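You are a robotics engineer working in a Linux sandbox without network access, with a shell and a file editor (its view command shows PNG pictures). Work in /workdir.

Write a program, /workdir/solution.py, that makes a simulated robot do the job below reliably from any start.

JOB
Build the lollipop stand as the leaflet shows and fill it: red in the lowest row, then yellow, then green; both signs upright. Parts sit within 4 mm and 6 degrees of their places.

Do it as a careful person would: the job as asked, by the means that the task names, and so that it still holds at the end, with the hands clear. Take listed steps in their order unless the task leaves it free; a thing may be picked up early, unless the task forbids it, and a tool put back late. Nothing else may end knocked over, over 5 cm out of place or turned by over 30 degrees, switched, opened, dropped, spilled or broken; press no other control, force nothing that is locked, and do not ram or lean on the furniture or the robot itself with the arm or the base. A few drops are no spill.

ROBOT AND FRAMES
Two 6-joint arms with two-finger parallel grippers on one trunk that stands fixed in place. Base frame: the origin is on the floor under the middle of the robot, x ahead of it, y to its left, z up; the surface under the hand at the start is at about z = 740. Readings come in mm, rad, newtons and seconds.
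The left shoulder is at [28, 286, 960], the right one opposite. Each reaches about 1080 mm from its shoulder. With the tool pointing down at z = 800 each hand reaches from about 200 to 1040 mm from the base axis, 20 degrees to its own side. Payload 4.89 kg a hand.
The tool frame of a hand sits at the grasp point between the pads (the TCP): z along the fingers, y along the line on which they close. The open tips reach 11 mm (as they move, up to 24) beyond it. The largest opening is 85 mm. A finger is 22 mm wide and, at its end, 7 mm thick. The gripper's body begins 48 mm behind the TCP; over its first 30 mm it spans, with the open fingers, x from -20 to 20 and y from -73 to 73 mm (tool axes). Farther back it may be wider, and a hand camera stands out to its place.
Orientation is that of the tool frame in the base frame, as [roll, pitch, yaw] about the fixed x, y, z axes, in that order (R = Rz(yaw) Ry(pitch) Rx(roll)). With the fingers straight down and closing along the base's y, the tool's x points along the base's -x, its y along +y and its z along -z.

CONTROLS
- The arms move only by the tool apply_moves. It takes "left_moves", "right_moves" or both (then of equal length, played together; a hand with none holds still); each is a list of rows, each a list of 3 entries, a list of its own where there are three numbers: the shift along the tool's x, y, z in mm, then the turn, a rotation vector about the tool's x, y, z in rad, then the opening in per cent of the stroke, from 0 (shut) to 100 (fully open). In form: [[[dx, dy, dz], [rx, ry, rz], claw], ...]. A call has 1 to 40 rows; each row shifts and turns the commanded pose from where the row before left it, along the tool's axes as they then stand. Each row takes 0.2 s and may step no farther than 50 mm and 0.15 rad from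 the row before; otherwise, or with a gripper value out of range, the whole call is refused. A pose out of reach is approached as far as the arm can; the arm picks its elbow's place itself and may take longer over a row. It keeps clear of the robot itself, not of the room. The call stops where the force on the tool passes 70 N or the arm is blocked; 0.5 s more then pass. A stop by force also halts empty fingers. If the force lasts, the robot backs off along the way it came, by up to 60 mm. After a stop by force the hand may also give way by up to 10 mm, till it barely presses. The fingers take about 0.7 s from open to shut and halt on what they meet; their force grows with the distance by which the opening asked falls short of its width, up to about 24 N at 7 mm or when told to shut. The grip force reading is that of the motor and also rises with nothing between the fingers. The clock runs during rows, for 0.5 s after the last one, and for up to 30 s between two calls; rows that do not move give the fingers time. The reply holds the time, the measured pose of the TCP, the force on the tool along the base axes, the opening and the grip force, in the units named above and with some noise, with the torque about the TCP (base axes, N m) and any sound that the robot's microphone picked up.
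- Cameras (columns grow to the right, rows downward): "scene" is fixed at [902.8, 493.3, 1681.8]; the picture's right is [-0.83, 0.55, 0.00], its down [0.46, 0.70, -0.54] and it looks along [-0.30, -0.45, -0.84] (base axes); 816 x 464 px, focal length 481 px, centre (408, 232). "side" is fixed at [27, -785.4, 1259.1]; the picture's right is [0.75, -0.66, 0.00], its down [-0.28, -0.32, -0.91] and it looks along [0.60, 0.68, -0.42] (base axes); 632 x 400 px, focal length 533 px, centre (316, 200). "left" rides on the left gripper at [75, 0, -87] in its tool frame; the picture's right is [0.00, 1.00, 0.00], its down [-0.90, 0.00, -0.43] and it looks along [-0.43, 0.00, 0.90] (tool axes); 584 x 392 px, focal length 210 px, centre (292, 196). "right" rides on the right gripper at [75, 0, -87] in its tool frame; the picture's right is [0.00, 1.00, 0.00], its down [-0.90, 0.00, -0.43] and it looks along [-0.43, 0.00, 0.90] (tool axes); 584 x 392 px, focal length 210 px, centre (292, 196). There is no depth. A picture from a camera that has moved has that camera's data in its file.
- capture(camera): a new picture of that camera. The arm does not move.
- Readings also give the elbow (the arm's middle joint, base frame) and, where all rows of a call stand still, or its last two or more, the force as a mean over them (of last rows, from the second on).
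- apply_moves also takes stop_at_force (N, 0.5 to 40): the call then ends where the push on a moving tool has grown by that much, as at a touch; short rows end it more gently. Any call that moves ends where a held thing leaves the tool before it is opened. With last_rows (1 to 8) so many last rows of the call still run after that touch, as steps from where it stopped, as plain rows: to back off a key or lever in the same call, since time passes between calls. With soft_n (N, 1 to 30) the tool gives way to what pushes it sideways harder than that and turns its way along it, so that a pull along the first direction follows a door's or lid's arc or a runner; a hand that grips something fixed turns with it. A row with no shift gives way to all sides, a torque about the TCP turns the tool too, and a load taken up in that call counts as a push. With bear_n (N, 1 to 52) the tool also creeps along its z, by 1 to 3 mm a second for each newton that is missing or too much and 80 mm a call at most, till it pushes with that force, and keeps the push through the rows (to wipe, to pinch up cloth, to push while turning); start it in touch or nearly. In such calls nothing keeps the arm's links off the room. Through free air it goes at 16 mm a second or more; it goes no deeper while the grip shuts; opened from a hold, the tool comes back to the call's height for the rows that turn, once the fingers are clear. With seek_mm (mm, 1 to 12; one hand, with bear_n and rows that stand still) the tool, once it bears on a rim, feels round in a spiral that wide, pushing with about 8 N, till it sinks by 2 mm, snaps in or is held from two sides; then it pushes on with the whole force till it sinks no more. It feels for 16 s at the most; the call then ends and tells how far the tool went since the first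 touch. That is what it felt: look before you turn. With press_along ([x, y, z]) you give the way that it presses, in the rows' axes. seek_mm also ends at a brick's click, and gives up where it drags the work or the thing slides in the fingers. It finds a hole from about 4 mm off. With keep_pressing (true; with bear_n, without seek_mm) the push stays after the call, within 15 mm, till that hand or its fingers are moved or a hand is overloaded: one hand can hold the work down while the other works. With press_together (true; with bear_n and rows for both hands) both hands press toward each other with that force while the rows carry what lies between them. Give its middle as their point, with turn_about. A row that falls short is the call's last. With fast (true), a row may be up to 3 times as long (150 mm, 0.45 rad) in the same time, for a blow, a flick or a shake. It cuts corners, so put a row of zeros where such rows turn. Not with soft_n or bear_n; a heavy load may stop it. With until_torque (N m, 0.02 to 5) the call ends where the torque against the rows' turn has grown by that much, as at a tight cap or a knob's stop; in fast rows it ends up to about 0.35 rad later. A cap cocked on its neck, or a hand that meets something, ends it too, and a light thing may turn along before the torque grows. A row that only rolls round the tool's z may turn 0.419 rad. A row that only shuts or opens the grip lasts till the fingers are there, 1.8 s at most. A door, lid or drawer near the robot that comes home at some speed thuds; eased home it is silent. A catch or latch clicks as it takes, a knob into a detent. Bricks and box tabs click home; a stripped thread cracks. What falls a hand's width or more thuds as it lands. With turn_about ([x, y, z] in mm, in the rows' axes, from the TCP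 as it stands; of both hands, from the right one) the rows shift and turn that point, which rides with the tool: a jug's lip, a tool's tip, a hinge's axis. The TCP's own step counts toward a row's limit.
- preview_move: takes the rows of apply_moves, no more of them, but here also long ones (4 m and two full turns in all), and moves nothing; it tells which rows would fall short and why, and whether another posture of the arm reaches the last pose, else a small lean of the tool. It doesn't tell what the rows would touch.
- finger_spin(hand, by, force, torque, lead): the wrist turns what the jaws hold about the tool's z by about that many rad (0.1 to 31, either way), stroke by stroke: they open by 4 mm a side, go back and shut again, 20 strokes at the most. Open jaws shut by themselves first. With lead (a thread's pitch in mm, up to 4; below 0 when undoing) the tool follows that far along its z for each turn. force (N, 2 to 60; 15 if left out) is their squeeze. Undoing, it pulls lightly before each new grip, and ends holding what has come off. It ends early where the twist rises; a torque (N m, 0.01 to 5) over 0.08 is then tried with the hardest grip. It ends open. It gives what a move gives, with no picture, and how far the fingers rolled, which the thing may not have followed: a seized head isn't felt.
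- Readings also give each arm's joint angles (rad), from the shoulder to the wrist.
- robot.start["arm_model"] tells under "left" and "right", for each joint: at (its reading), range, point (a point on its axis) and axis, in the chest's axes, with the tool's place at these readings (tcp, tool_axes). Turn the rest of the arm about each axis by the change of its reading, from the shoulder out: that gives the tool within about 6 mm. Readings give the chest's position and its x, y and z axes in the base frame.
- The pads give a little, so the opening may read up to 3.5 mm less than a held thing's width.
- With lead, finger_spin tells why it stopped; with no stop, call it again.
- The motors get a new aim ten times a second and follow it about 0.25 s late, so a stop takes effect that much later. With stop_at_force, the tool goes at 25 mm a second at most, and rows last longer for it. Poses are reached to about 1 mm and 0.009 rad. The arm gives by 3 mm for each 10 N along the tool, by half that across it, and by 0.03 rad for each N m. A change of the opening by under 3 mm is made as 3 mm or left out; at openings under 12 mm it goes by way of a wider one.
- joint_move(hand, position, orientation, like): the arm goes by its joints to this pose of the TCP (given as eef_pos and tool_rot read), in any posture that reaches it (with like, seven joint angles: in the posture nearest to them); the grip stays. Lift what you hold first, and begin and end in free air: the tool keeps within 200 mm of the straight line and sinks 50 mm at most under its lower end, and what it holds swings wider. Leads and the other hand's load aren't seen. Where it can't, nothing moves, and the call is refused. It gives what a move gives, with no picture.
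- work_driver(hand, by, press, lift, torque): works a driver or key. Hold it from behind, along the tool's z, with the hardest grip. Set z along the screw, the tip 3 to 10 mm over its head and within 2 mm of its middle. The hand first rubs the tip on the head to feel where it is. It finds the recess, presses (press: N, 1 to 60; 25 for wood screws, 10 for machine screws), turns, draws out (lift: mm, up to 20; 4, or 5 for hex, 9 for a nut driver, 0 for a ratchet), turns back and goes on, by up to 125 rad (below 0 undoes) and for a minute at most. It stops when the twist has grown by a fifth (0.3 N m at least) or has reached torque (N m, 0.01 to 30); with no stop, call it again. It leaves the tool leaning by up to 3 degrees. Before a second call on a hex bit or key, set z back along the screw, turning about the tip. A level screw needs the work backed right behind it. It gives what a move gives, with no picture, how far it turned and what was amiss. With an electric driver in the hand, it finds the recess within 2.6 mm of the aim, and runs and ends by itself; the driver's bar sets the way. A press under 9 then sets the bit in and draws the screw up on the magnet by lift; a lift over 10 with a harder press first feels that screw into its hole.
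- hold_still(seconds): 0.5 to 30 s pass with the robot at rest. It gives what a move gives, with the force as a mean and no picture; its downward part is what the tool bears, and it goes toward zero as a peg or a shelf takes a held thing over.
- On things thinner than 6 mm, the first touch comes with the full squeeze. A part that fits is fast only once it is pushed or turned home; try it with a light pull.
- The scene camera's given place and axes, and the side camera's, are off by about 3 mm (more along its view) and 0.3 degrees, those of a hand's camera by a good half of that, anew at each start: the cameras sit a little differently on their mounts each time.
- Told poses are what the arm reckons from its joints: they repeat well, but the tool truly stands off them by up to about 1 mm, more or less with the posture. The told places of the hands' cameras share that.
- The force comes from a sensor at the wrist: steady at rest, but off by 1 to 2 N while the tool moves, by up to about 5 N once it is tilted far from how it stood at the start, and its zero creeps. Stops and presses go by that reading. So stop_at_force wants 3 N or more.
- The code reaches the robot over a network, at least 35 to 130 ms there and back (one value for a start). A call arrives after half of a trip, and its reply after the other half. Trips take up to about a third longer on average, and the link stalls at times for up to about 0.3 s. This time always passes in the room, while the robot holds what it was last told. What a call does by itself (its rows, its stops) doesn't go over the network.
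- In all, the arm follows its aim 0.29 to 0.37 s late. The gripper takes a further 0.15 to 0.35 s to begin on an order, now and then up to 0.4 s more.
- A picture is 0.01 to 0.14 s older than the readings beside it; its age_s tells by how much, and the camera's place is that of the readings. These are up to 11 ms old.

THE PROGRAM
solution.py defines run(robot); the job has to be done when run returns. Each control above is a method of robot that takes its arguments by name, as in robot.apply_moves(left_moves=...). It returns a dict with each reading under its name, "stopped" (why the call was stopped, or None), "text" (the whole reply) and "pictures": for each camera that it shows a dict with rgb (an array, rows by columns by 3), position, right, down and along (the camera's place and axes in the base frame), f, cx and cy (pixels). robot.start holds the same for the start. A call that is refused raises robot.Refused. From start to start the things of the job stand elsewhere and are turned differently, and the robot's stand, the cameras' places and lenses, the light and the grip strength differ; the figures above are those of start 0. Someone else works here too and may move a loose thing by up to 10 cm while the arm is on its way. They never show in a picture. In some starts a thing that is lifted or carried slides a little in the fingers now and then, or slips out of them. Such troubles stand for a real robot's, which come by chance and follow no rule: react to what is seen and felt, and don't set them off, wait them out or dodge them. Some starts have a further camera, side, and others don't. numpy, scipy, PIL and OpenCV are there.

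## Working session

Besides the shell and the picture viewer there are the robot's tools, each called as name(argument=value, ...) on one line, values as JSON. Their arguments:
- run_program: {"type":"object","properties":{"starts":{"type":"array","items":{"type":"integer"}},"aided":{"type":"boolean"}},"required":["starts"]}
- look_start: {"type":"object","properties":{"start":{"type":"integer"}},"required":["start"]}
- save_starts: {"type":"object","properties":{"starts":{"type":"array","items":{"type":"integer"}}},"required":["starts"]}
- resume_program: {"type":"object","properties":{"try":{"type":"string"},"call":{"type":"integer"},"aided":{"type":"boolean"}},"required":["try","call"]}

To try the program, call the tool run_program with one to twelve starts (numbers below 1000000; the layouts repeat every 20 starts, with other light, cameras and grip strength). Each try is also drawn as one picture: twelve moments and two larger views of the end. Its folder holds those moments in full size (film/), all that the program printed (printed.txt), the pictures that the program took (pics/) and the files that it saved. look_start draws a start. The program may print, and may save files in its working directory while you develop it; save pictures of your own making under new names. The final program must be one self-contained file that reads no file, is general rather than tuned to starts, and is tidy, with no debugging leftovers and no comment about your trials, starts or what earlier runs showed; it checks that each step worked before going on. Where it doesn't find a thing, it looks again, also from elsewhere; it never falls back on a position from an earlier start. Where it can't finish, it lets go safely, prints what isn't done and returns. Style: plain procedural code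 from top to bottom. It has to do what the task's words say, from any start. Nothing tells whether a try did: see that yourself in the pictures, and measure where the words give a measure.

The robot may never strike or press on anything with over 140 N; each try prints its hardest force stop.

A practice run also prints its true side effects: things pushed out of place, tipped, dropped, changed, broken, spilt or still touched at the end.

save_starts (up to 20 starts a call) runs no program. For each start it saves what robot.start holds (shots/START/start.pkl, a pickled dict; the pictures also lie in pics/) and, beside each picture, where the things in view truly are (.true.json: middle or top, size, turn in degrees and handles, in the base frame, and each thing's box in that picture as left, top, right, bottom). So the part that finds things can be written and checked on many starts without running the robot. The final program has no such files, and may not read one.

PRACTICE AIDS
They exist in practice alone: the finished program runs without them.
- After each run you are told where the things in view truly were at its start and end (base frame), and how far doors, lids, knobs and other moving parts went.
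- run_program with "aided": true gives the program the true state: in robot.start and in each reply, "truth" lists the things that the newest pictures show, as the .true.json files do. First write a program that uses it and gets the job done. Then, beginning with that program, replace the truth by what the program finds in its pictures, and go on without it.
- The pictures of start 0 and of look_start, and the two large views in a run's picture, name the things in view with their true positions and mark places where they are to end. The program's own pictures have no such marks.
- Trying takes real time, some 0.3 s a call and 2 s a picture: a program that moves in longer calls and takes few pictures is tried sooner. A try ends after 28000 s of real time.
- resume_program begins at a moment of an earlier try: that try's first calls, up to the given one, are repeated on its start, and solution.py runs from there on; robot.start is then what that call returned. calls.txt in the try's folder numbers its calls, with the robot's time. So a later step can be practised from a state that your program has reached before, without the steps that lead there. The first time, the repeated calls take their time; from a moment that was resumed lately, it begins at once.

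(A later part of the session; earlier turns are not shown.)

```bash
cd /workdir && cat p5.py
```

```text
# ---------------------------------------------------------------- choosing a grasp
# A grasp is (cost, the tool's frame in the thing's frame, opening before it, width held).

STAND_OFF = 70.0
RISE = {"cheek": 50, "plate": 50, "rail": 50, "sign": 68, "green": 45, "yellow": 45, "red": 45}
MOUTH = {"cheek": 12, "plate": 12, "rail": 13, "sign": 30}
# For dragging a part: how wide the fingers stand, and where they press.
PRESS = {"cheek": (45, [(-28, 0, 42), (0, 0, 20)]), "plate": (40, [(0, 0, 21)]),
         "rail": (85, [(x, 0, 12) for x in (0, 60, -60)]), "sign": (85, [(x, 0, 47) for x in (0, 55, -55)])}


def face_grasps(kind):
    """Grasps from above on a part's faces; deep ones near its centre of mass cost least."""
    width, middle, heights, offsets, openings = {
        "cheek": (6, -21, (54, 58, 62, 66, 70), (0,), (20, 15)), "plate": (4, 0, (25, 30), (0, 18, -18), (20, 14)),
        "rail": (24, 0, (12.5, 16, 20), (0, 20, -20, 46, -46), (40, 32)), "sign": (4, 0, (48, 56, 64, 72, 76, 80), (0,), (20, 14)),
    }[kind]
    return [(0.25 * (z - heights[0]) + 0.06 * abs(offset) + 0.04 * abs(tilt) + 0.15 * (openings[0] - opening),
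             shift(middle + offset, 0, z) @ turn("z", flip) @ turn("y", tilt) @ DOWN @ shift(z=-14), opening, width)
            for z in heights for offset in offsets for tilt in (0, 15, -15, 25, -25, 45, -45) for flip in (0, 180) for opening in openings]


def rim_grasps(kind, tilts):
    """Grasps on a flat part's faces from anywhere around its rim, tilted from above by any of some angles."""
    (x0, _, _), (x1, half, z1) = np.min(SHAPES[kind], (0, 1)), np.max(SHAPES[kind], (0, 1))
    spots = [(x, 0, z) for x in np.linspace(x0 + 11, x1 - 11, int(x1 / 14)) for z in np.linspace(14, z1 - 14, int(z1 / 19))]
    spots = [spot for spot in spots if any((spot >= piece[0]).all() and (spot <= piece[7]).all() for piece in SHAPES[kind])]
    centre = np.mean(spots, 0)
    grasps = [(7 + 0.07 * np.linalg.norm(spot - centre) + 0.01 * abs(tilt), shift(*spot) @ turn("z", flip) @ turn("y", tilt) @ DOWN @ shift(z=-14), 20, 2 * half)
              for spot in spots for tilt in tilts for flip in (0, 180)]
    rooms = nearness(placed(np.array([grasp[1] for grasp in grasps]), hand_solids(20)), boxed(SHAPES[kind]))
    return [grasp for grasp, room in zip(grasps, rooms) if room > 4]


def edge_grasps(kind, slants):
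    """Grasps on the side edges of a part that lies on its face, with the hand slanted toward the part's top."""
    spans = {"cheek": ((0, -41, 82, 62), (2, -62, 125, 20)), "plate": ((0, 0, 33, 80),)}.get(kind, ())
    grasps = []
    for (cost, x, z, width), face, slant, flip, depth in itertools.product(spans, (1, -1), slants, (90, -90), (6, 0.5)):
        G = turn("x", face * (slant - 90)) @ turn("z", flip) @ DOWN
        corner = min(carry(G, [(a, 0, tip_reach(width)) for a in (-11, 11)]), key=lambda point: face * point[1] - 0.01 * point[2])
        grasps.append((6 + cost + 0.05 * abs(slant) - 0.2 * depth, shift(*([x, -face * depth, z] - corner)) @ G, min(width + 12, 85), width))
    return grasps


def by_edges(way):
    return abs(way["grasp"][0, 1]) > 0.9 and kind_of(way["name"]) in PAINT


def ball_grasps(name):
    """Grasps on a lollipop's ball from all around above it; more finely graded where it has fallen on the stand."""
    T = things[name]
    upright = inverse(T) @ shift(*T[:3, 3]) @ turn("z", heading(things["base"][:3, 0]))
    leans = itertools.product((12, 24, 36, 48), range(0, 360, 30)) if on_stand(T) else itertools.product((18, 36), range(0, 360, 45))
    return [(0.02 * lean + 0.4 * (depth - 16) + 0.15 * (40 - opening),
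             upright @ turn("z", toward) @ turn("y", lean) @ turn("z", roll - toward) @ DOWN @ shift(z=-depth), opening, 25)
            for lean, toward in [(0, 0), *leans] for roll in range(0, 360, 15) for depth in (16, 20, 22.5) for opening in (40, 31)]


def placing_grasps(name):
    """Grasps from which a thing can be put in its place; a lollipop's are on the ball, slanted from its stick."""
    kind = kind_of(name)
    if kind not in COLOURS:
        reach = {"cheek": 60, "sign": 100}.get(kind) if name in fallen else None
        return face_grasps(kind) + edge_grasps(kind, (20, 32, 45)) + (rim_grasps(kind, range(-reach, reach + 1, 20)) if reach else [])
    grasps = [(0.06 * abs(slant - 43) + 2.0 * bool(flip) + 0.15 * (40 - opening),
               turn("z", roll) @ turn("y", -slant) @ shift(3, 0, -16) @ turn("z", flip), opening, 25)
              for slant in (31, 41, 51, 61) for roll in range(0, 360, 15) for flip in (0, 180) for opening in (40, 33)]
    if on_stand(things[name]):
        grasps += [(cost + 4, G, *sizes) for cost, G, *sizes in ball_grasps(name) if G[2, 2] > 0.5]
    return grasps


def moving_grasps(name):
    """All grasps by which a thing can be taken as it lies."""
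    kind = kind_of(name)
    if kind in PAINT:
        return edge_grasps(kind, (0, 20, -20, 40, -40)) + rim_grasps(kind, range(-180, 180, 20))
    if kind == "rail":
        return [(0.03 * abs(x) + 0.04 * abs(tilt) + 0.15 * (40 - opening), turned(name, "x", rail_roll(name)) @ shift(x, 0, 17)
                 @ turn("z", flip) @ turn("y", tilt) @ DOWN @ shift(z=-24), opening, 24.5)
                for x in range(-75, 76, 15) for tilt in (0, 20, -20) for flip in (0, 180) for opening in (40, 32)]
    on_stick = [(1.5 + 0.05 * (along - 38) + 0.15 * (20 - opening),
                 shift(z=along) @ turn("z", roll) @ turn("y", -slant) @ shift(z=-21) @ turn("z", flip), opening, 4)
                for along in (38, 50, 60) for slant in (81, 100) for roll in range(-30, 31, 15) for flip in (0, 180) for opening in (20, 13)]
    return ball_grasps(name) + on_stick


def rail_roll(name):
    """The quarter turns about its length that a rail lacks to be upright."""
    return max((0, 90, -90, 180), key=lambda roll: (things[name] @ turn("x", roll))[2, 2])


def on_stand(T):
    """Whether a frame's origin is over the base."""
    return (np.abs(carry(inverse(things["base"]), T[:3, 3])[:2]) < SHAPES["base"][0][7, :2]).all()


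def way_out(side, name, T, grasp, obstacles):
    """The shifts that free a thing: straight up, but a lollipop on the stand may first need drawing out along its stick."""
    def room(pull):
        path = line(T, shift(*(-pull * T[:3, 2])) @ T, 6)
        path = path[1:] + line(path[-1], shift(z=110) @ path[-1], 6)
        return min(clearance(side, np.array(path) @ grasp, 25, obstacles, load_of(name, grasp)).min(), 1) - 0.02 * pull

    if kind_of(name) not in COLOURS or not on_stand(T):
        return [shift(z=RISE[kind_of(name)])]
    drawn = shift(*(-max((0, 15, 30, 45, 60), key=room) * T[:3, 2]))
    return [drawn, shift(z=110) @ drawn]


def release_opening(width):
    return float(np.clip(width + 8, 14, 85))


def room_at(side, poses, opening, width, obstacles, own=()):
    """The least clearance of a hand that comes to each pose open and leaves it upward shut, or the other way round."""
    poses = np.array(poses)
    room = np.where(clearance(side, poses, width, table_top) > 0.3, 99.0, -99.0)
    steps = [(poses @ shift(z=-back), opening, obstacles + list(own)) for back in (0, 12, 25, 45, STAND_OFF)]
    for moved, gap, solids in steps + [(shift(z=up) @ poses, width, obstacles) for up in (0, 25, 68)]:
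        room[room > 0] = np.minimum(room[room > 0], clearance(side, moved[room > 0], gap, solids))
    return room


def rated_grasps(name, grasps, sides, world):
    """The grasps that are free, as (merit, side, grasp), the best first."""
    T, rated = world[name], []
    for side, sizes in itertools.product(sides, {grasp[2:] for grasp in grasps}):
        group = [grasp for grasp in grasps if grasp[2:] == sizes and (T @ grasp[1])[2, 2] < (0.2 if name == "sign" else -0.35)]
        if group:
            rooms = room_at(side, [T @ grasp[1] for grasp in group], *sizes, surroundings(side, name, world), solids_of(name, T))
            for room, grasp in zip(rooms, group):
                if room > 1:
                    tool = T @ grasp[1]
                    failures = sum(sum(apart(tool, snag)) < 25 for snag in snags)
                    rated.append((min(room, 7) - grasp[0] - 3 * abs(tool[2, 1]) - 0.5 * sides.index(side) - 3 * failures, side, grasp))
    return sorted(rated, key=lambda entry: -entry[0])


def plan(name, grasps, targets, sides=None, world=None, rated=None):
    """The best way to bring a thing to one of the targets, or None."""
    world, best = world or things, None
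    rise = shift(z=RISE[kind_of(name)])
    for merit, side, (_, G, opening, width) in (rated or rated_grasps(name, grasps, sides or by_reach(world[name][:3, 3]), world))[:200 if name in fallen else 60]:
        if best and merit <= best["merit"]:
            break
        obstacles, ends = surroundings(side, name, world), [target @ G for target in targets]
        rooms = room_at(side, ends, release_opening(width), width, obstacles)
        merits = np.where(rooms > 1.5, merit - np.maximum(4 - rooms, 0) - np.linspace(0, 2, len(targets)) * (len(targets) > 2), -99)
        out = way_out(side, name, world[name], G, obstacles)
        for k in np.argsort(-merits)[:3]:
            if rooms[k] < 1.5 or best and merits[k] <= best["merit"]:
                break
            if route(side, out[-1] @ world[name] @ G, rise @ ends[k], width, table_top + obstacles, load_of(name, G)):
                best = {"name": name, "side": side, "grasp": G, "opening": opening, "width": width, "out": out,
                        "target": targets[k], "merit": merits[k]}
    return best


def best_plan(names, targets):
    plans = [plan(name, placing_grasps(name), targets) for name in names]
    return max((way for way in plans if way), key=lambda way: way["merit"], default=None)


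def spare_places(name, world, tipping):
    """Free places where a thing could be laid on the table, the nearest first.

    A rail that is not upright is set on its edge, so that it tips a quarter turn toward upright;
    a flat part that is held by its faces is set on its edge, so that it tips over flat.
    """
    kind, margin = kind_of(name), 100 if tipping else 45
    if kind in COLOURS:
        rests, yaws = [pointing((0, 0, BALL), (np.sqrt(STICK ** 2 - (BALL - STICK_RADIUS) ** 2), 0, STICK_RADIUS - BALL))], (0, 40, -40, 80, -80)
    else:
        rolls = ((30, -30, 150, -150) if tipping else (90, -90)) if kind in PAINT else (52 * np.sign(rail_roll(name)) - rail_roll(name),)
        rests, yaws = [turn("x", roll) @ shift(*-middle_of(name)) for roll in rolls], range(0, 360, 30)
        rests = [shift(z=-np.min(pieces_of(name, rest), (0, 1))[2]) @ rest for rest in rests]
    spots = itertools.product(np.arange(420, things["leaflet"][0, 3] - 90, 40), np.arange(things["block"][1, 3] - 200, 400, 40))
    places = np.array([lying(x, y, yaw) @ rest for x, y in spots for yaw in yaws for rest in rests])
    places = places[nearness(placed(places, solids_of(name, np.eye(4))), surroundings("left", name, {**things, **world}), 120) > margin]
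    far = np.linalg.norm(places[:, :3, 3] - things[name][:3, 3], axis=1)
    return places[np.argsort(far + np.random.default_rng(len(snags)).uniform(0, 150, len(far)))]


def aside_plan(name, targets, world):
    """A way to lay a thing down where, in a world, it can be taken to one of the targets; or None."""
    kind, ways = kind_of(name), []
    rated = rated_grasps(name, moving_grasps(name), by_reach(things[name][:3, 3]), things)
    tipping = bool(rated) and kind in PAINT and rated[0][2][3] < 10
    for place in spare_places(name, world, tipping)[:60] if rated else ():
        later = {"merit": 7} if kind == "rail" or tipping else plan(name, placing_grasps(name), targets, world={**world, name: place})
        rolls = range(0, 360, 10) if kind in COLOURS else (0,)
        way = later and plan(name, None, [shift(z=1) @ place @ turn("z", roll) for roll in rolls], rated=rated[:20 + len(ways) * 10])
        if way:
            ways.append((way["merit"] + later["merit"], way))
            if len(ways) > 7 or later["merit"] > 6 and way["merit"] > rated[0][0] - 2:
                break
    return max(ways, key=lambda entry: entry[0], default=(0, None))[1]


# ---------------------------------------------------------------- taking and putting down

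def last_look(robot, side, name):
    """Makes sure from the stand-off that a rail or a lollipop still lies where it was seen."""
    if kind_of(name) in COLOURS:
        T, wrapper, stick = fit_lollipop([take_picture(robot, side)], kind_of(name), things[name], (3, 3, 0, 1.5, 0))
        LOG("pre", round(wrapper, 2), round(stick, 2), six(inverse(things[name]) @ T), off(name, T))  # dbg
        if wrapper < 0.7 or apart(T, things[name])[0] > 7:
            raise Setback("it is not where it was seen")
        things[name] = T
    elif kind_of(name) == "rail" and things[name][2, 2] > 0.9:
        if fit_dots([take_picture(robot, side)], RAIL_HOLES, things[name], "blue", 6, 2 * FLAT, 5)[1] < 2:
            raise Setback("it is not where it was seen")


def take(robot, way):
    """Goes to a thing, grips it and lifts it clear."""
    side, name = way["side"], way["name"]
    LOG("way", side, name, round(way["merit"], 1), six(way["grasp"]), way["opening"], things[name][:3, 3])  # dbg
    hand = hands[side]
    snags.append(things[name] @ way["grasp"])
    go(robot, side, snags[-1] @ shift(z=-STAND_OFF), way["opening"])
    last_look(robot, side, name)
    goal = things[name] @ way["grasp"]
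    hand.update(width=way["width"], engaged=True)
    stop = slide(robot, side, goal @ shift(z=-45), stop_at_force=8) or slide(robot, side, goal, 8, stop_at_force=8)
    if stop and apart(hand["pose"], goal)[0] > 4:
        raise Setback("the fingers met something on their way")
    if by_edges(way):
        advance = tip_reach(way["width"]) - tip_reach(way["opening"])
        lower(robot, side, shift(z=-5 - advance) @ goal, 4, 1)
        slide(robot, side, hand["pose"] @ shift(z=-advance - 0.3))
    if abs(grip(robot, side, 0) - way["width"]) > 2.5:
        raise Setback("the fingers did not close on it")
    snags.pop()
    grasp = way["grasp"] @ shift(*(carry(inverse(goal), hand["pose"][:3, 3]) * [1, 0, 1]))
    hand.update(holds=name, grasp=grasp, taken_from=things[name])
    if name in racked:
        racked.remove(name)
    for pose in np.array(way["out"]) @ hand["pose"]:
        if slide(robot, side, pose, 8):
            raise Setback("it did not come free")


def bring(robot, side, target):
    """Carries the held thing to a place above a target."""
    go(robot, side, shift(z=RISE[kind_of(hands[side]["holds"])]) @ target @ hands[side]["grasp"])


def lower(robot, side, goal, force=6, step=3):
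    """Goes down to a pose, or until something is touched; returns the height that is left."""
    slide(robot, side, goal, step, stop_at_force=force)
    return hands[side]["pose"][2, 3] - goal[2, 3]


def let_go(robot, side):
    """Opens the fingers and draws the hand back."""
< truncated lines 260-432 >
...< 0.5:
        raise Setback("it is not seen in the fingers")
    hand["grasp"] = inverse(tool @ held) @ hand["pose"]
    check_base(views)


def see_held_rail(robot, side):
    """Sees how a rail lies in the fingers."""
    hand, view = hands[side], take_picture(robot, side)
    held, rings = fit_dots([view], RAIL_HOLES, view["tool"] @ inverse(hand["grasp"]), "blue", 6, (4, 0.3, 5, 0.2, 3, 0.3), 10)
    LOG("held", rings, six(hand["grasp"] @ inverse(view["tool"]) @ held), off("rail", held))  # dbg
    hand["grasp"] = inverse(held) @ view["tool"]


def across_cheeks(seat):
    """A seat that spans the cheeks, moved to where the cheeks really stand."""
    points = [carry(seats[name], carry(inverse(nominal), seat[:3, 3] + [0, nominal[1, 3], 0]))
              for name, nominal in zip(sorted((n for n in seats if kind_of(n) == "cheek"), key=lambda n: seats[n][1, 3]), SEATS["cheek"])]
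    return lying(*np.mean(points, 0)[:2], heading(points[1] - points[0]), seat[2, 3])


def sits(name, seat):
    """Whether a part is in a seat on the base, either way round."""
    middle = shift(*middle_of(name))
    errors = [apart(things[name] @ middle, things["base"] @ seat @ turn("z", flip) @ middle) for flip in (0, 180)]
    return any(distance < 3.3 and angle < (4 if name == "plate" else 2.5) for distance, angle in errors)


def feel_in(robot, side, seat, tries):
    """Lowers the held part into its seat, at small offsets where it does not go straight in; returns whether it went in."""
    hand, kind = hands[side], kind_of(hands[side]["holds"])
    mouth, weight = MOUTH[kind], 1.1 if kind == "cheek" else 0.7
    offsets = itertools.product((0, -1.2, 1.2, -2.4, 2.4), (0, 1.1, -1.1, 2.2, -2.2), (0, 1, -1) if hand["width"] > 30 else (0,))
    offsets = sorted(offsets, key=lambda offset: np.linalg.norm(np.multiply(offset, (1, weight, 1.3))))
    over = things["base"] @ seat @ hand["grasp"]
    slide(robot, side, shift(z=RISE[kind] - 3) @ over)
    if slide(robot, side, shift(z=mouth + 8) @ over, 2, stop_at_force=4):
        tries = 0
    for offset in offsets[:tries]:
        goal = things["base"] @ seat @ lying(*offset, 0) @ hand["grasp"]
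        slide(robot, side, shift(z=max(mouth + 3, hand["pose"][2, 3] - goal[2, 3] - 3 * (not any(offset)))) @ goal)
        left = lower(robot, side, shift(z=-3) @ goal, 4, 1) - 3
        LOG("left", offset, round(left, 1), (inverse(things["base"] @ seat) @ things[hand["holds"]])[:2, 3])  # dbg
        for _ in range(2):
            if 3 < left < mouth - 1:
                left = lower(robot, side, shift(z=-3 - left) @ hand["pose"], 4, 1) - 3
                LOG("left", "(more)", round(left, 1), (inverse(things["base"] @ seat) @ things[hand["holds"]])[:2, 3])  # dbg
        if left < (3 if kind == "rail" else 8):
            return True
        slide(robot, side, shift(z=3) @ hand["pose"])
    slide(robot, side, shift(z=RISE[kind]) @ over, 8)
    return False


def insert_part(robot, way):
    """Brings the held part to its seat and lets go of it there."""
    side, kind, seat = way["side"], kind_of(way["name"]), inverse(things["base"]) @ way["target"]
    askew = hands[side]["taken_from"][2, 2] < 0.98 or abs(way["grasp"][0, 3]) > 45
    for attempt in range(int(askew), 3):
        bring(robot, side, things["base"] @ seat)
        if kind == "rail":
            see_held_rail(robot, side)
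        elif attempt:
            see_held(robot, side)
            bring(robot, side, things["base"] @ seat)
        else:
            check_base([take_picture(robot, side)])
        if feel_in(robot, side, seat, (7, 15, 25)[attempt]):
            return let_go(robot, side)
    snags.append(hands[side]["taken_from"] @ way["grasp"])
    raise Setback("it does not go in")


def fit_in(robot, kind, seat):
    """One attempt at putting a loose part of a kind in a seat."""
    def targets():
        return [things["base"] @ seat @ turn("z", flip) for flip in ((0,) if kind == "cheek" else (0, 180))]

    name = next((name for name in loose(kind) if sits(name, seat)), None)
    if name is None:
        for _ in range(12):
            names = [name for name in loose(kind) if name in fallen] or sorted(loose(kind))[:1 if kind == "cheek" else 3]
            way = best_plan([name for name in names if kind != "rail" or rail_roll(name) == 0], targets())
            if way or not names:
                break
            make_ready(robot, names[0], targets())
        if way is None:
            raise Setback("no grasp is free")
        name, side = way["name"], way["side"]
        check_base(look(robot, side, carry(things["base"], seat[:3, 3] * [0, 0, 0.5]), heading(things["base"][:3, 0]) + np.array([0, 120, 240]), 20, 280))
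        measure(robot, side, name)
        way = plan(name, placing_grasps(name), targets(), [side])
        if way is None:
            raise Setback("no grasp is free")
        take(robot, way)
        insert_part(robot, way)
        things[name] = way["target"]
    else:
        side = by_reach(things[name][:3, 3])[0]
    check_base(measure(robot, side, name))
    LOG("sits", six(inverse(things["base"] @ seat) @ things[name]))  # dbg
    if not sits(name, seat):
        raise Setback("it does not sit right")
    seats[name] = inverse(things["base"]) @ things[name]


# ---------------------------------------------------------------- filling the stand

def hole_seats():
    """For the lollipop of each hole, by its name: how it stands on the base. The top row comes first."""
    rails = [seat if seat[1, 0] > 0 else seat @ turn("z", 180) for name, seat in seats.items() if kind_of(name) == "rail"]
    return {f"{colour} lollipop {n + 1}": shift(*carry(rail, hole + UP * (STICK - HOLE_DEPTH))) @ turn("z", 180) @ DOWN
            for colour, rail in zip(COLOURS, sorted(rails or SEATS["rail"], key=lambda seat: -seat[2, 3])) for n, hole in enumerate(RAIL_HOLES)}


def stances(hole_name):
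    """How a lollipop may be held over its hole: best from the front of the stand."""
    return [things["base"] @ hole_seats()[hole_name] @ turn("z", swing) for swing in sorted(range(-165, 181, 15), key=abs)]


def clear_site(robot):
    """Moves away the lollipops that the stand, once built, would hem in."""
    for colour in COLOURS:
        built = {f"cheek seat {n}": seat for n, seat in enumerate(SEATS["cheek"])} | {f"rail seat {n}": seat for n, seat in enumerate(SEATS["rail"])}
        built |= {name: seat for name, seat in hole_seats().items() if COLOURS.index(kind_of(name)) < COLOURS.index(colour)}
        for name in loose(colour):
            later = {other: T for other, T in things.items() if kind_of(other) not in ("cheek", "rail")}
            later |= {other: things["base"] @ seat for other, seat in built.items()}
            if np.linalg.norm(things[name][:3, 3] - things["base"][:3, 3]) < 260:
                grasps = placing_grasps(name) + moving_grasps(name)
                now, then = (max([entry[0] for entry in rated_grasps(name, grasps, SIDES, world)], default=-20) for world in (things, later))
                LOG("site", name, things[name][:3, 3], round(now, 1), round(then, 1))  # dbg
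                if then < min(4, now - 1):
                    move_aside(robot, [name], stances(colour + " lollipop 2"), later)


def stands(T, hole):
    return np.linalg.norm(T[:2, 3] - hole[:2, 3]) < 12 and abs(T[2, 3] - hole[2, 3]) < 5


def check_holes(robot):
    """Looks at the rows and notes in which holes a lollipop stands; returns the pictures."""
    middle, front = carry(things["base"], (0, 0, 120)), heading(-things["base"][:3, 0])
    views = look(robot, by_reach(middle)[0], middle, front + np.array([-60, 0, 60]), 35, 220)
    for name, seat in hole_seats().items():
        T, wrapper, stick = fit_lollipop(views, kind_of(name), things["base"] @ seat, (3, 3, 3, 0, 0))
        LOG("hole", name, round(wrapper, 2), round(stick, 2), six(inverse(things["base"] @ seat) @ T), off(name, T))  # dbg
        if wrapper > 0.6 and stands(T, things["base"] @ seat):
            things[name], seats[name] = T, inverse(things["base"]) @ T
        elif name in seats:
            del things[name], seats[name]
    return views


def see_held_lollipop(robot, side):
    """Sees how a lollipop lies in the fingers."""
    hand, view = hands[side], take_picture(robot, side)
    colour, swings = kind_of(hand["holds"]), np.array(list(itertools.product(range(-20, 21, 2), repeat=2)))
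    frames = np.array([view["tool"] @ inverse(hand["grasp"]) @ turn("x", a) @ turn("y", b) for a, b in swings])
    scores = stick_scores([view], colour, frames[0, :3, 3], frames[:, :3, 2]) - 0.01 * np.linalg.norm(swings, axis=1)
    held, wrapper, stick = fit_across_sight(view, colour, frames[np.argmax(scores)], 6)
    LOG("held", round(wrapper, 2), round(stick, 2), swings[np.argmax(scores)], six(hand["grasp"] @ inverse(view["tool"]) @ held), off(colour, held))  # dbg
    if wrapper < 0.7:
        raise Setback("it is not seen in the fingers")
    if stick > 0.5:
        hand["grasp"] = inverse(held) @ view["tool"]


def see_stick_and_holes(robot, side):
    """Notes from over a hole how the held lollipop's stick has swung, and where the rings of the holes are."""
    hand, view = hands[side], take_picture(robot, side)
    held = fit_stick_sideways(view, kind_of(hand["holds"]), view["tool"] @ inverse(hand["grasp"]))
    LOG("swing", six(hand["grasp"] @ inverse(view["tool"]) @ held), off(hand["holds"], held))  # dbg
    hand["grasp"] = inverse(held) @ view["tool"]
    dots = np.vstack([carry(seats[name], RAIL_HOLES) for name in seats if kind_of(name) == "rail"])
    hiding = others(*(name for name in things if kind_of(name) not in COLOURS))
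    base, rings = fit_dots([without(view, hiding, 1)], dots, things["base"], "blue", 6, 2 * FLAT)
    LOG("rings", rings, six(inverse(things["base"]) @ base))  # dbg
    if rings:
        set_base(base)
    else:
        check_base([view])


def plant(robot, way):
    """Stands the held lollipop in its hole; it lets go only once the stick has touched the hole's bottom."""
    side, hand, seat = way["side"], hands[way["side"]], inverse(things["base"]) @ way["target"]
    offsets = [(0, 0)] + [(radius, angle) for radius, step in ((2.2, 90), (4.2, 60), (6.5, 180)) for angle in range(0, 360, step)]
    see_held_lollipop(robot, side)
    bring(robot, side, way["target"])
    for tries in (5, len(offsets)):
        slide(robot, side, shift(z=HOLE_DEPTH + 11) @ things["base"] @ seat @ hand["grasp"], 4, stop_at_force=5)
        see_stick_and_holes(robot, side)
        for radius, angle in offsets[:tries]:
            goal = things["base"] @ seat @ turn("z", angle) @ shift(radius) @ turn("z", -angle) @ hand["grasp"]
            slide(robot, side, shift(z=HOLE_DEPTH + 7) @ goal)
            left = lower(robot, side, shift(z=-7) @ goal, 6, 2) - 7
            LOG("left", radius, angle, round(left, 1))  # dbg
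            if left < -5:
                slide(robot, side, shift(z=HOLE_DEPTH + 11) @ goal, 8)
                break
            if left < 7:
                let_go(robot, side)
                things[way["name"]] = things["base"] @ seat
                return
            slide(robot, side, shift(z=10) @ hand["pose"])
    raise Setback("the stick does not find the hole")


def fill_hole(robot, hole_name):
    """One attempt at standing a loose lollipop in a hole, unless one is there; one that has fallen on the stand goes first."""
    if hole_name in seats:
        return
    colour = kind_of(hole_name)
    names = [name for name in loose(colour) if on_stand(things[name])] or loose(colour)
    if not names:
        raise Setback("no loose one is to be seen")
    way = best_plan(names, stances(hole_name))
    if way is None or way["merit"] < 1.5 and not snags:
        if move_aside(robot, [way["name"]] if way else names, stances(hole_name), things) or way is None:
            way = best_plan(loose(colour), stances(hole_name))
    if way is None:
        if not on_stand(things[names[0]]):
            drag(robot, names[0])
        raise Setback("no grasp is free")
    take(robot, way)
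    plant(robot, way)
    T, wrapper, stick = fit_across_sight(take_picture(robot, way["side"]), colour, things[way["name"]], 0)
    LOG("stands", round(wrapper, 2), round(stick, 2), six(inverse(things[way["name"]]) @ T), off(colour, T))  # dbg
    if wrapper < 0.55 or not stands(T, things[way["name"]]):
        raise Setback("it does not stand in its hole")
    del things[way["name"]]
    things[hole_name], seats[hole_name] = T, inverse(things["base"]) @ T


# ---------------------------------------------------------------- the job

def persist(robot, what, kind, step, *arguments):
    """Does a step; after a setback it frees the hands, looks again and tries anew."""
    LOG("=====", what)  # dbg
    snags.clear()
    for attempt in range(8):
        try:
            if attempt:
                find_again(robot, kind, attempt)
            return step(robot, *arguments)
        except Setback as trouble:
            print(f"{what}: {trouble}")
            LOG("!!!!!", what, trouble)  # dbg
            recover(robot)
    raise Setback(what)


def fill_rows(robot):
    """Fills the empty holes until a look at the rows shows a lollipop in each."""
    for _ in range(3):
        for name in hole_seats():
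            persist(robot, name, kind_of(name), fill_hole, name)
        persist(robot, "the check of the rows", None, check_holes)
        if all(name in seats for name in hole_seats()):
            return
    raise Setback("filling the rows")


def run(robot):
    for side in SIDES:
        hands[side] = {"opening": 85.0, "holds": None, "engaged": False, "width": 0.0}
    note(robot.start)
    for side, hand in hands.items():
        hand["mount"] = inverse(hand["pose"]) @ camera_frame(robot.start["pictures"][side])
    try:
        for attempt in range(4):
            try:
                learn_table(robot, attempt)
                break
            except Setback as trouble:
                print(f"looking over the table: {trouble}")
                recover(robot)
        else:
            raise Setback("finding the parts")
        persist(robot, "clearing the site", None, clear_site)
        for seat in SEATS["cheek"]:
            persist(robot, "a cheek", "cheek", fit_in, "cheek", seat)
        persist(robot, "the price plate", "plate", fit_in, "plate", SEATS["plate"][0])
        for seat in SEATS["rail"]:
            persist(robot, "a rail", "rail", fit_in, "rail", across_cheeks(seat))
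        fill_rows(robot)
        persist(robot, "the sign", "sign", fit_in, "sign", across_cheeks(SEATS["sign"][0]))
        fill_rows(robot)
        print("The stand is built and filled.")
    except Setback as trouble:
        print(f"Not done: {trouble}, and the steps after it.")
    for side in SIDES:
        try:
            go(robot, side, REST[side], 85)
        except Setback as trouble:
            print(f"The {side} arm is not at rest: {trouble}")
```

```bash
cd /workdir && awk '$2>985 && $2<1075' runs/040_start117/calls.txt | tr '\n' ';'; ls runs/040_start117/film; ls runs/040_start117/pics | grep png | tail -75 | tr '\n' ' '
```

```text
457 987.2 s apply_moves;458 988.6 s apply_moves;459 990.6 s apply_moves;460 990.7 s capture;461 996.9 s apply_moves;462 998.7 s apply_moves;463 998.8 s capture;464 999.9 s apply_moves;465 1003.8 s apply_moves;466 1005.1 s apply_moves;467 1007.1 s apply_moves;468 1007.2 s capture;469 1012.3 s apply_moves;470 1013.3 s apply_moves;471 1014.9 s apply_moves;472 1016.6 s apply_moves;473 1020.2 s apply_moves;474 1021.2 s apply_moves;475 1021.4 s capture;476 1023.3 s apply_moves;477 1025.9 s apply_moves;478 1027.5 s apply_moves;479 1029.5 s apply_moves;480 1029.6 s capture;481 1034.2 s apply_moves;482 1035.2 s apply_moves;483 1036.0 s apply_moves;484 1036.2 s capture;485 1037.6 s apply_moves;486 1038.4 s apply_moves;487 1039.4 s apply_moves;488 1040.6 s apply_moves;489 1042.0 s apply_moves;490 1043.0 s apply_moves;491 1044.2 s apply_moves;492 1045.1 s apply_moves;493 1046.7 s apply_moves;494 1047.9 s apply_moves;495 1051.7 s apply_moves;496 1052.7 s apply_moves;497 1054.6 s apply_moves;498 1054.7 s capture;499 1056.5 s apply_moves;500 1057.5 s apply_moves;501 1057.6 s capture;502 1059.8 s apply_moves;503 1059.9 s capture;504 1061.7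 s apply_moves;505 1061.8 s capture;506 1065.2 s apply_moves;507 1066.2 s apply_moves;508 1068.6 s apply_moves;509 1068.8 s capture;510 1070.6 s apply_moves;511 1070.7 s capture;512 1072.8 s apply_moves;513 1072.9 s capture;514 1074.8 s apply_moves;515 1074.9 s capture;00_0s.png
01_42s.png
02_97s.png
03_159s.png
04_198s.png
05_291s.png
06_368s.png
07_512s.png
08_637s.png
09_882s.png
10_1034s.png
11_1207s.png
344_right.png 347_right.png 360_right.png 365_right.png 368_right.png 373_right.png 378_right.png 389_right.png 395_right.png 399_right.png 404_right.png 408_right.png 414_right.png 418_right.png 423_right.png 427_right.png 439_right.png 444_right.png 448_right.png 456_right.png 460_right.png 471_right.png 476_right.png 480_right.png 486_right.png 489_right.png 503_left.png 508_left.png 511_left.png 516_left.png 523_right.png 528_right.png 533_right.png 547_right.png 550_right.png 552_right.png 554_right.png 558_left.png 560_left.png 562_left.png 564_left.png 569_right.png 571_right.png 575_right.png 577_right.png 579_right.png 581_right.png 584_right.png 586_right.png 591_left.png 594_left.png 596_left.png 598_left.png 603_right.png 605_right.png 607_right.png 609_right.png 612_right.png 614_right.png 617_right.png 620_right.png 625_left.png 627_left.png 630_left.png 633_left.png 636_right.png 639_right.png 641_right.png 643_right.png 646_right.png 648_right.png 651_right.png 653_right.png 657_left.png 659_left.png 
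```

```bash
cd /workdir && sed -n 255,440p p5.py
```

```text
    return hands[side]["pose"][2, 3] - goal[2, 3]


def let_go(robot, side):
    """Opens the fingers and draws the hand back."""
    hand = hands[side]
    hand.update(holds=None, engaged=False)
    grip(robot, side, release_opening(max(hand["width"], hand["gap"] - 2)))
    slide(robot, side, hand["pose"] @ shift(z=-STAND_OFF), 12)


def put_down(robot, side, target):
    bring(robot, side, target)
    lower(robot, side, shift(z=-2) @ target @ hands[side]["grasp"], 4)
    let_go(robot, side)


def move_aside(robot, names, targets, world):
    """Lays one of the things down anew, so that it can be taken to one of the targets; returns its name, or None."""
    way = next(filter(None, (aside_plan(name, targets, world) for name in names)), None)
    if way:
        take(robot, way)
        put_down(robot, way["side"], way["target"])
        if kind_of(way["name"]) in COLOURS:
            things[way["name"]] = pointing(way["target"][:3, 3] - UP, way["target"][:3, 2])
    return way and way["name"]


def drag_path(name):
    """Shifts by which a thing can slide to open table; the sign goes on until its top juts over the table's edge.

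    What leans or lies on something is only drawn off it, without a turn.
    """
    T, edge = things[name], corners_of(table_top[0])[0, 1]
    corners = np.vstack(pieces_of(name, T))
    own = lying(*carry(T, middle_of(name))[:2], heading(T[:3, 2] + 0.1 * T[:3, 1]))
    flat = kind_of(name) not in PAINT or corners[:, 2].max() < TABLE + 14
    local = carry(inverse(own), corners)
    footprint = boxed([carry(own, box(*np.ravel([local.min(0)[:2], local.max(0)[:2]], "F"), -300, 300))])
    x, y, yaw = np.meshgrid(np.arange(max(275, things["block"][0, 3] - 440), things["leaflet"][0, 3] + 150, 25), edge + np.arange(-8, 1150, 25),
                            np.arange(0, 360, 10) if flat else [heading(own[:3, 0])], indexing="ij")
    cells = np.array([lying(*cell) for cell in zip(x.flat, y.flat, yaw.flat)])
    obstacles = [s for other, at in things.items() if other != name for s in solids_of(other, at)]
    room = nearness(placed(cells @ inverse(own), footprint), obstacles).reshape(x.shape)
    cramped = np.hypot(x - SHOULDER[0], np.abs(y) + SHOULDER[1]) < 290
    tolls = (0.06 * (30 - np.maximum(room, 0))) ** 4 + 3 * np.maximum(-room, 0) + 5 * (y < edge + 60) + 50 * cramped + 1e4 * ((y < edge) | (x == x.min()))
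    if not flat:
        goals = (room > 29) & (y > edge + 120) & (np.hypot(x - own[0, 3], y - own[1, 3]) > 70)
    elif name == "sign":
        goals = (y > edge) & (y < edge + 20) & (yaw == 270) & (x > 380) & (x < things["block"][0, 3] - 120)
    else:
        room = nearness(placed(cells[::36], [solid(np.eye(4), (0, 0, 200))]), obstacles, 300).reshape(x.shape[:2] + (1,))
        goals = (room > np.linalg.norm(np.ptp(SHAPES[kind_of(name)], axis=(0, 1))) / 2 + 45) & (y > edge + 120) & (x > 400)
        goals &= np.hypot(x - own[0, 3], y - own[1, 3]) > 60
    steps = np.array([step for step in itertools.product((-1, 0, 1), repeat=3) if any(step[:2])])
    lengths, costs = np.linalg.norm(steps, axis=1), np.where(goals, 0, 1e6)
    for _ in range(80):
        costs = np.minimum(costs, np.min([np.roll(costs, step, (0, 1, 2)) + length for step, length in zip(steps, lengths)], 0) + tolls)
    swing = (yaw - heading(own[:3, 0]) + 180) % 360 - 180
    path = [np.unravel_index(np.argmin(np.hypot(x - own[0, 3], y - own[1, 3]) + np.abs(swing) + 1e4 * (y < edge)), x.shape)]
    while 0 < costs[path[-1]] < 1e6:
        near = (path[-1] + steps) % x.shape
        path.append(tuple(near[np.argmin(costs[tuple(near.T)] + lengths)]))
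    return [cells.reshape(x.shape + (4, 4))[cell] @ inverse(own) for cell in path[1:] or path]


def drag(robot, name):
    """Presses the finger tips on a thing and slides it some way along its path."""
    T, path = things[name], [np.eye(4)] + drag_path(name)[:16]
    top = np.max(pieces_of(name, T), (0, 1))[2]
    wide, spots = PRESS.get(kind_of(name), (0, [(0, 0, 0)]))
    options = []
    for side, spot, lean, (opening, yaw) in itertools.product(SIDES, spots, (0, 20, -20), [(wide, 90), (wide, 270)] + [(0, yaw) for yaw in range(0, 360, 45)]):
        x, y, z = carry(T, spot)
        start = lying(x, y, heading(T[:3, 0]) + yaw, min(z + 12, top) + 4 * abs(lean) / 20) @ turn("y", lean) @ DOWN @ shift(z=-tip_reach(opening))
        poses = np.array([shift(z=top - z + 25) @ start] + [step @ start for step in path])
        good = clearance(side, poses, opening, surroundings(side, name)) > 2
        good[1:] &= np.abs(np.diff(posture(side, poses)[0], axis=0)).max(1) < 30
        count = np.argmin(np.append(good, False))
        merit = min(count, 8) + 0.1 * count + 4 * (opening == wide) - 0.1 * spots.index(spot) - 0.03 * abs(lean) - 99 * (count < 3)
        options.append((merit, side, opening, poses[:count]))
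    merit, side, opening, poses = max(options, key=lambda option: option[0])
    LOG("drag", name, side, opening, len(poses), len(path), six(path[len(poses) - 2] @ T @ shift(*middle_of(name))))  # dbg
    if merit < 0:
        raise Setback("no grasp is free")
    hand = hands[side]
    go(robot, side, poses[0], opening)
    height = lower(robot, side, shift(z=-25) @ poses[1], 4) - 25
    stroke = [poses[1]] * 6 + [pose for A, B in zip(poses[1:], poses[2:]) for pose in line(A, B, 12 if top < TABLE + 14 else 5)]
    drive(robot, side, [shift(z=height) @ pose for pose in stroke], bear_n=7, press_along=(-hand["pose"][2, :3]).tolist())
    things[name] = path[len(poses) - 2] @ T
    if slide(robot, side, shift(z=60) @ hand["pose"], 12):
        slide(robot, side, shift(z=45) @ hand["pose"], 12)


def make_ready(robot, name, targets):
    """Lays a thing down anew or drags it, so that it becomes easier to bring to one of the targets."""
    if not move_aside(robot, [name], targets, things):
        drag(robot, name)
    find_again(robot, kind_of(name), 0)


def recover(robot):
    """After a setback: puts back what a hand still holds, and frees the hands."""
    for side, hand in hands.items():
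        try:
            if hand["holds"]:
                slide(robot, side, shift(z=25) @ hand["pose"], 8, stop_at_force=15)
                put_down(robot, side, hand["taken_from"])
        except Setback as trouble:
            print(f"It could not be put back: {trouble}")
            if hand["holds"]:
                lower(robot, side, shift(z=TABLE - hand["pose"][2, 3]) @ hand["pose"])
        if hand["engaged"]:
            let_go(robot, side)
        if not route(side, hand["pose"], REST[side], hand["gap"], table_top + surroundings(side)):
            slide(robot, side, shift(z=50) @ hand["pose"], 12, stop_at_force=8)


def find_again(robot, kind, attempt):
    """Looks over the whole table for the base and for the loose things."""
    views = survey(robot, attempt)
    find_base(views)
    find_block(views)
    find_rack(views)
    if kind in COLOURS:
        views += check_holes(robot)
    fallen.clear()
    if not find_rails(views) and kind == "rail":
        find_fallen(robot, next(f"rail {n}" for n in (1, 2, 3) if f"rail {n}" not in things), views)
    for name in [name for name in IN_RACK if kind_of(name) == kind and name not in seats][:1]:
        find_fallen(robot, name, views)
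    for colour in COLOURS:
        if not find_lollipops(robot, views, colour) and colour == kind:
            views += look(robot, SIDES[attempt % 2], carry(things["base"], 30 * UP), range(15 * attempt, 360, 60), 50, 300)
            find_lollipops(robot, views, colour)


# ---------------------------------------------------------------- building the stand

def measure(robot, side, name):
    """Looks at a part from several sides and notes where it really is."""
    middle, along = carry(things[name], middle_of(name)), heading(things[name][:3, 0])
    if kind_of(name) == "rail":
        views = look(robot, side, middle, (along + 90, along - 90), 22, 200)
    else:
        views = look(robot, side, middle, along + np.array([55, 125, 235, 305]), 38, 240)
    T, seen = fit_part(views, name)
    if not seen:
        raise Setback("it is not where it should be")
    things[name] = T
    return views


def check_base(views):
    """Notes the base's place as the pictures show it."""
    base, share = fit_base(views)
    if share < 0.45:
        raise Setback("the base is not where it was")
    set_base(base)


def see_held(robot, side):
    """Sees with both hands' cameras how a flat part lies in the fingers, and where the base is."""
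    hand, name = hands[side], hands[side]["holds"]
    middle, along = carry(things[name], middle_of(name)), heading(things[name][:3, 0])
    views = look(robot, OTHER[side], middle, along + np.array([50, 90, 130, 230, 270, 310]), 52, 300)
    go(robot, OTHER[side], REST[OTHER[side]], 85)
    views = [without(view, [corners_of(body) for body in arm_solids(side, hand["pose"], hand["gap"])], 1) for view in views]
    views.append(take_picture(robot, side))
    pivots = np.array([shift(z=-sag) @ hand["pose"] @ shift(z=12) @ turn("y", angle) @ shift(z=-12) @ inverse(hand["grasp"])
                       for angle in range(-69, 70, 3) for sag in range(-4, 31, 2)])
    things[name] = pivots[np.argmax(cover_scores(past_things(views, name), kind_of(name), pivots, 300))]
    held, play = inverse(hand["pose"]) @ things[name], 1.0 * (hand["width"] > 10)
    sights = [(uncovered(view, name), pieces_of(name, held), PAINT[kind_of(name)]) for view in views]
    tool, share, _ = fit_outline(sights, hand["pose"], (4, 1, 4, play, 3, play), WIDE)
    LOG("peer", len(views), round(share, 2), six(hand["grasp"] @ held), six(hand["grasp"] @ inverse(hand["pose"]) @ tool @ held), off(name, tool @ held))  # dbg
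    if share < 0.5:
        raise Setback("it is not seen in the fingers")
    hand["grasp"] = inverse(tool @ held) @ hand["pose"]
    check_base(views)


def see_held_rail(robot, side):
    """Sees how a rail lies in the fingers."""
    hand, view = hands[side], take_picture(robot, side)
```

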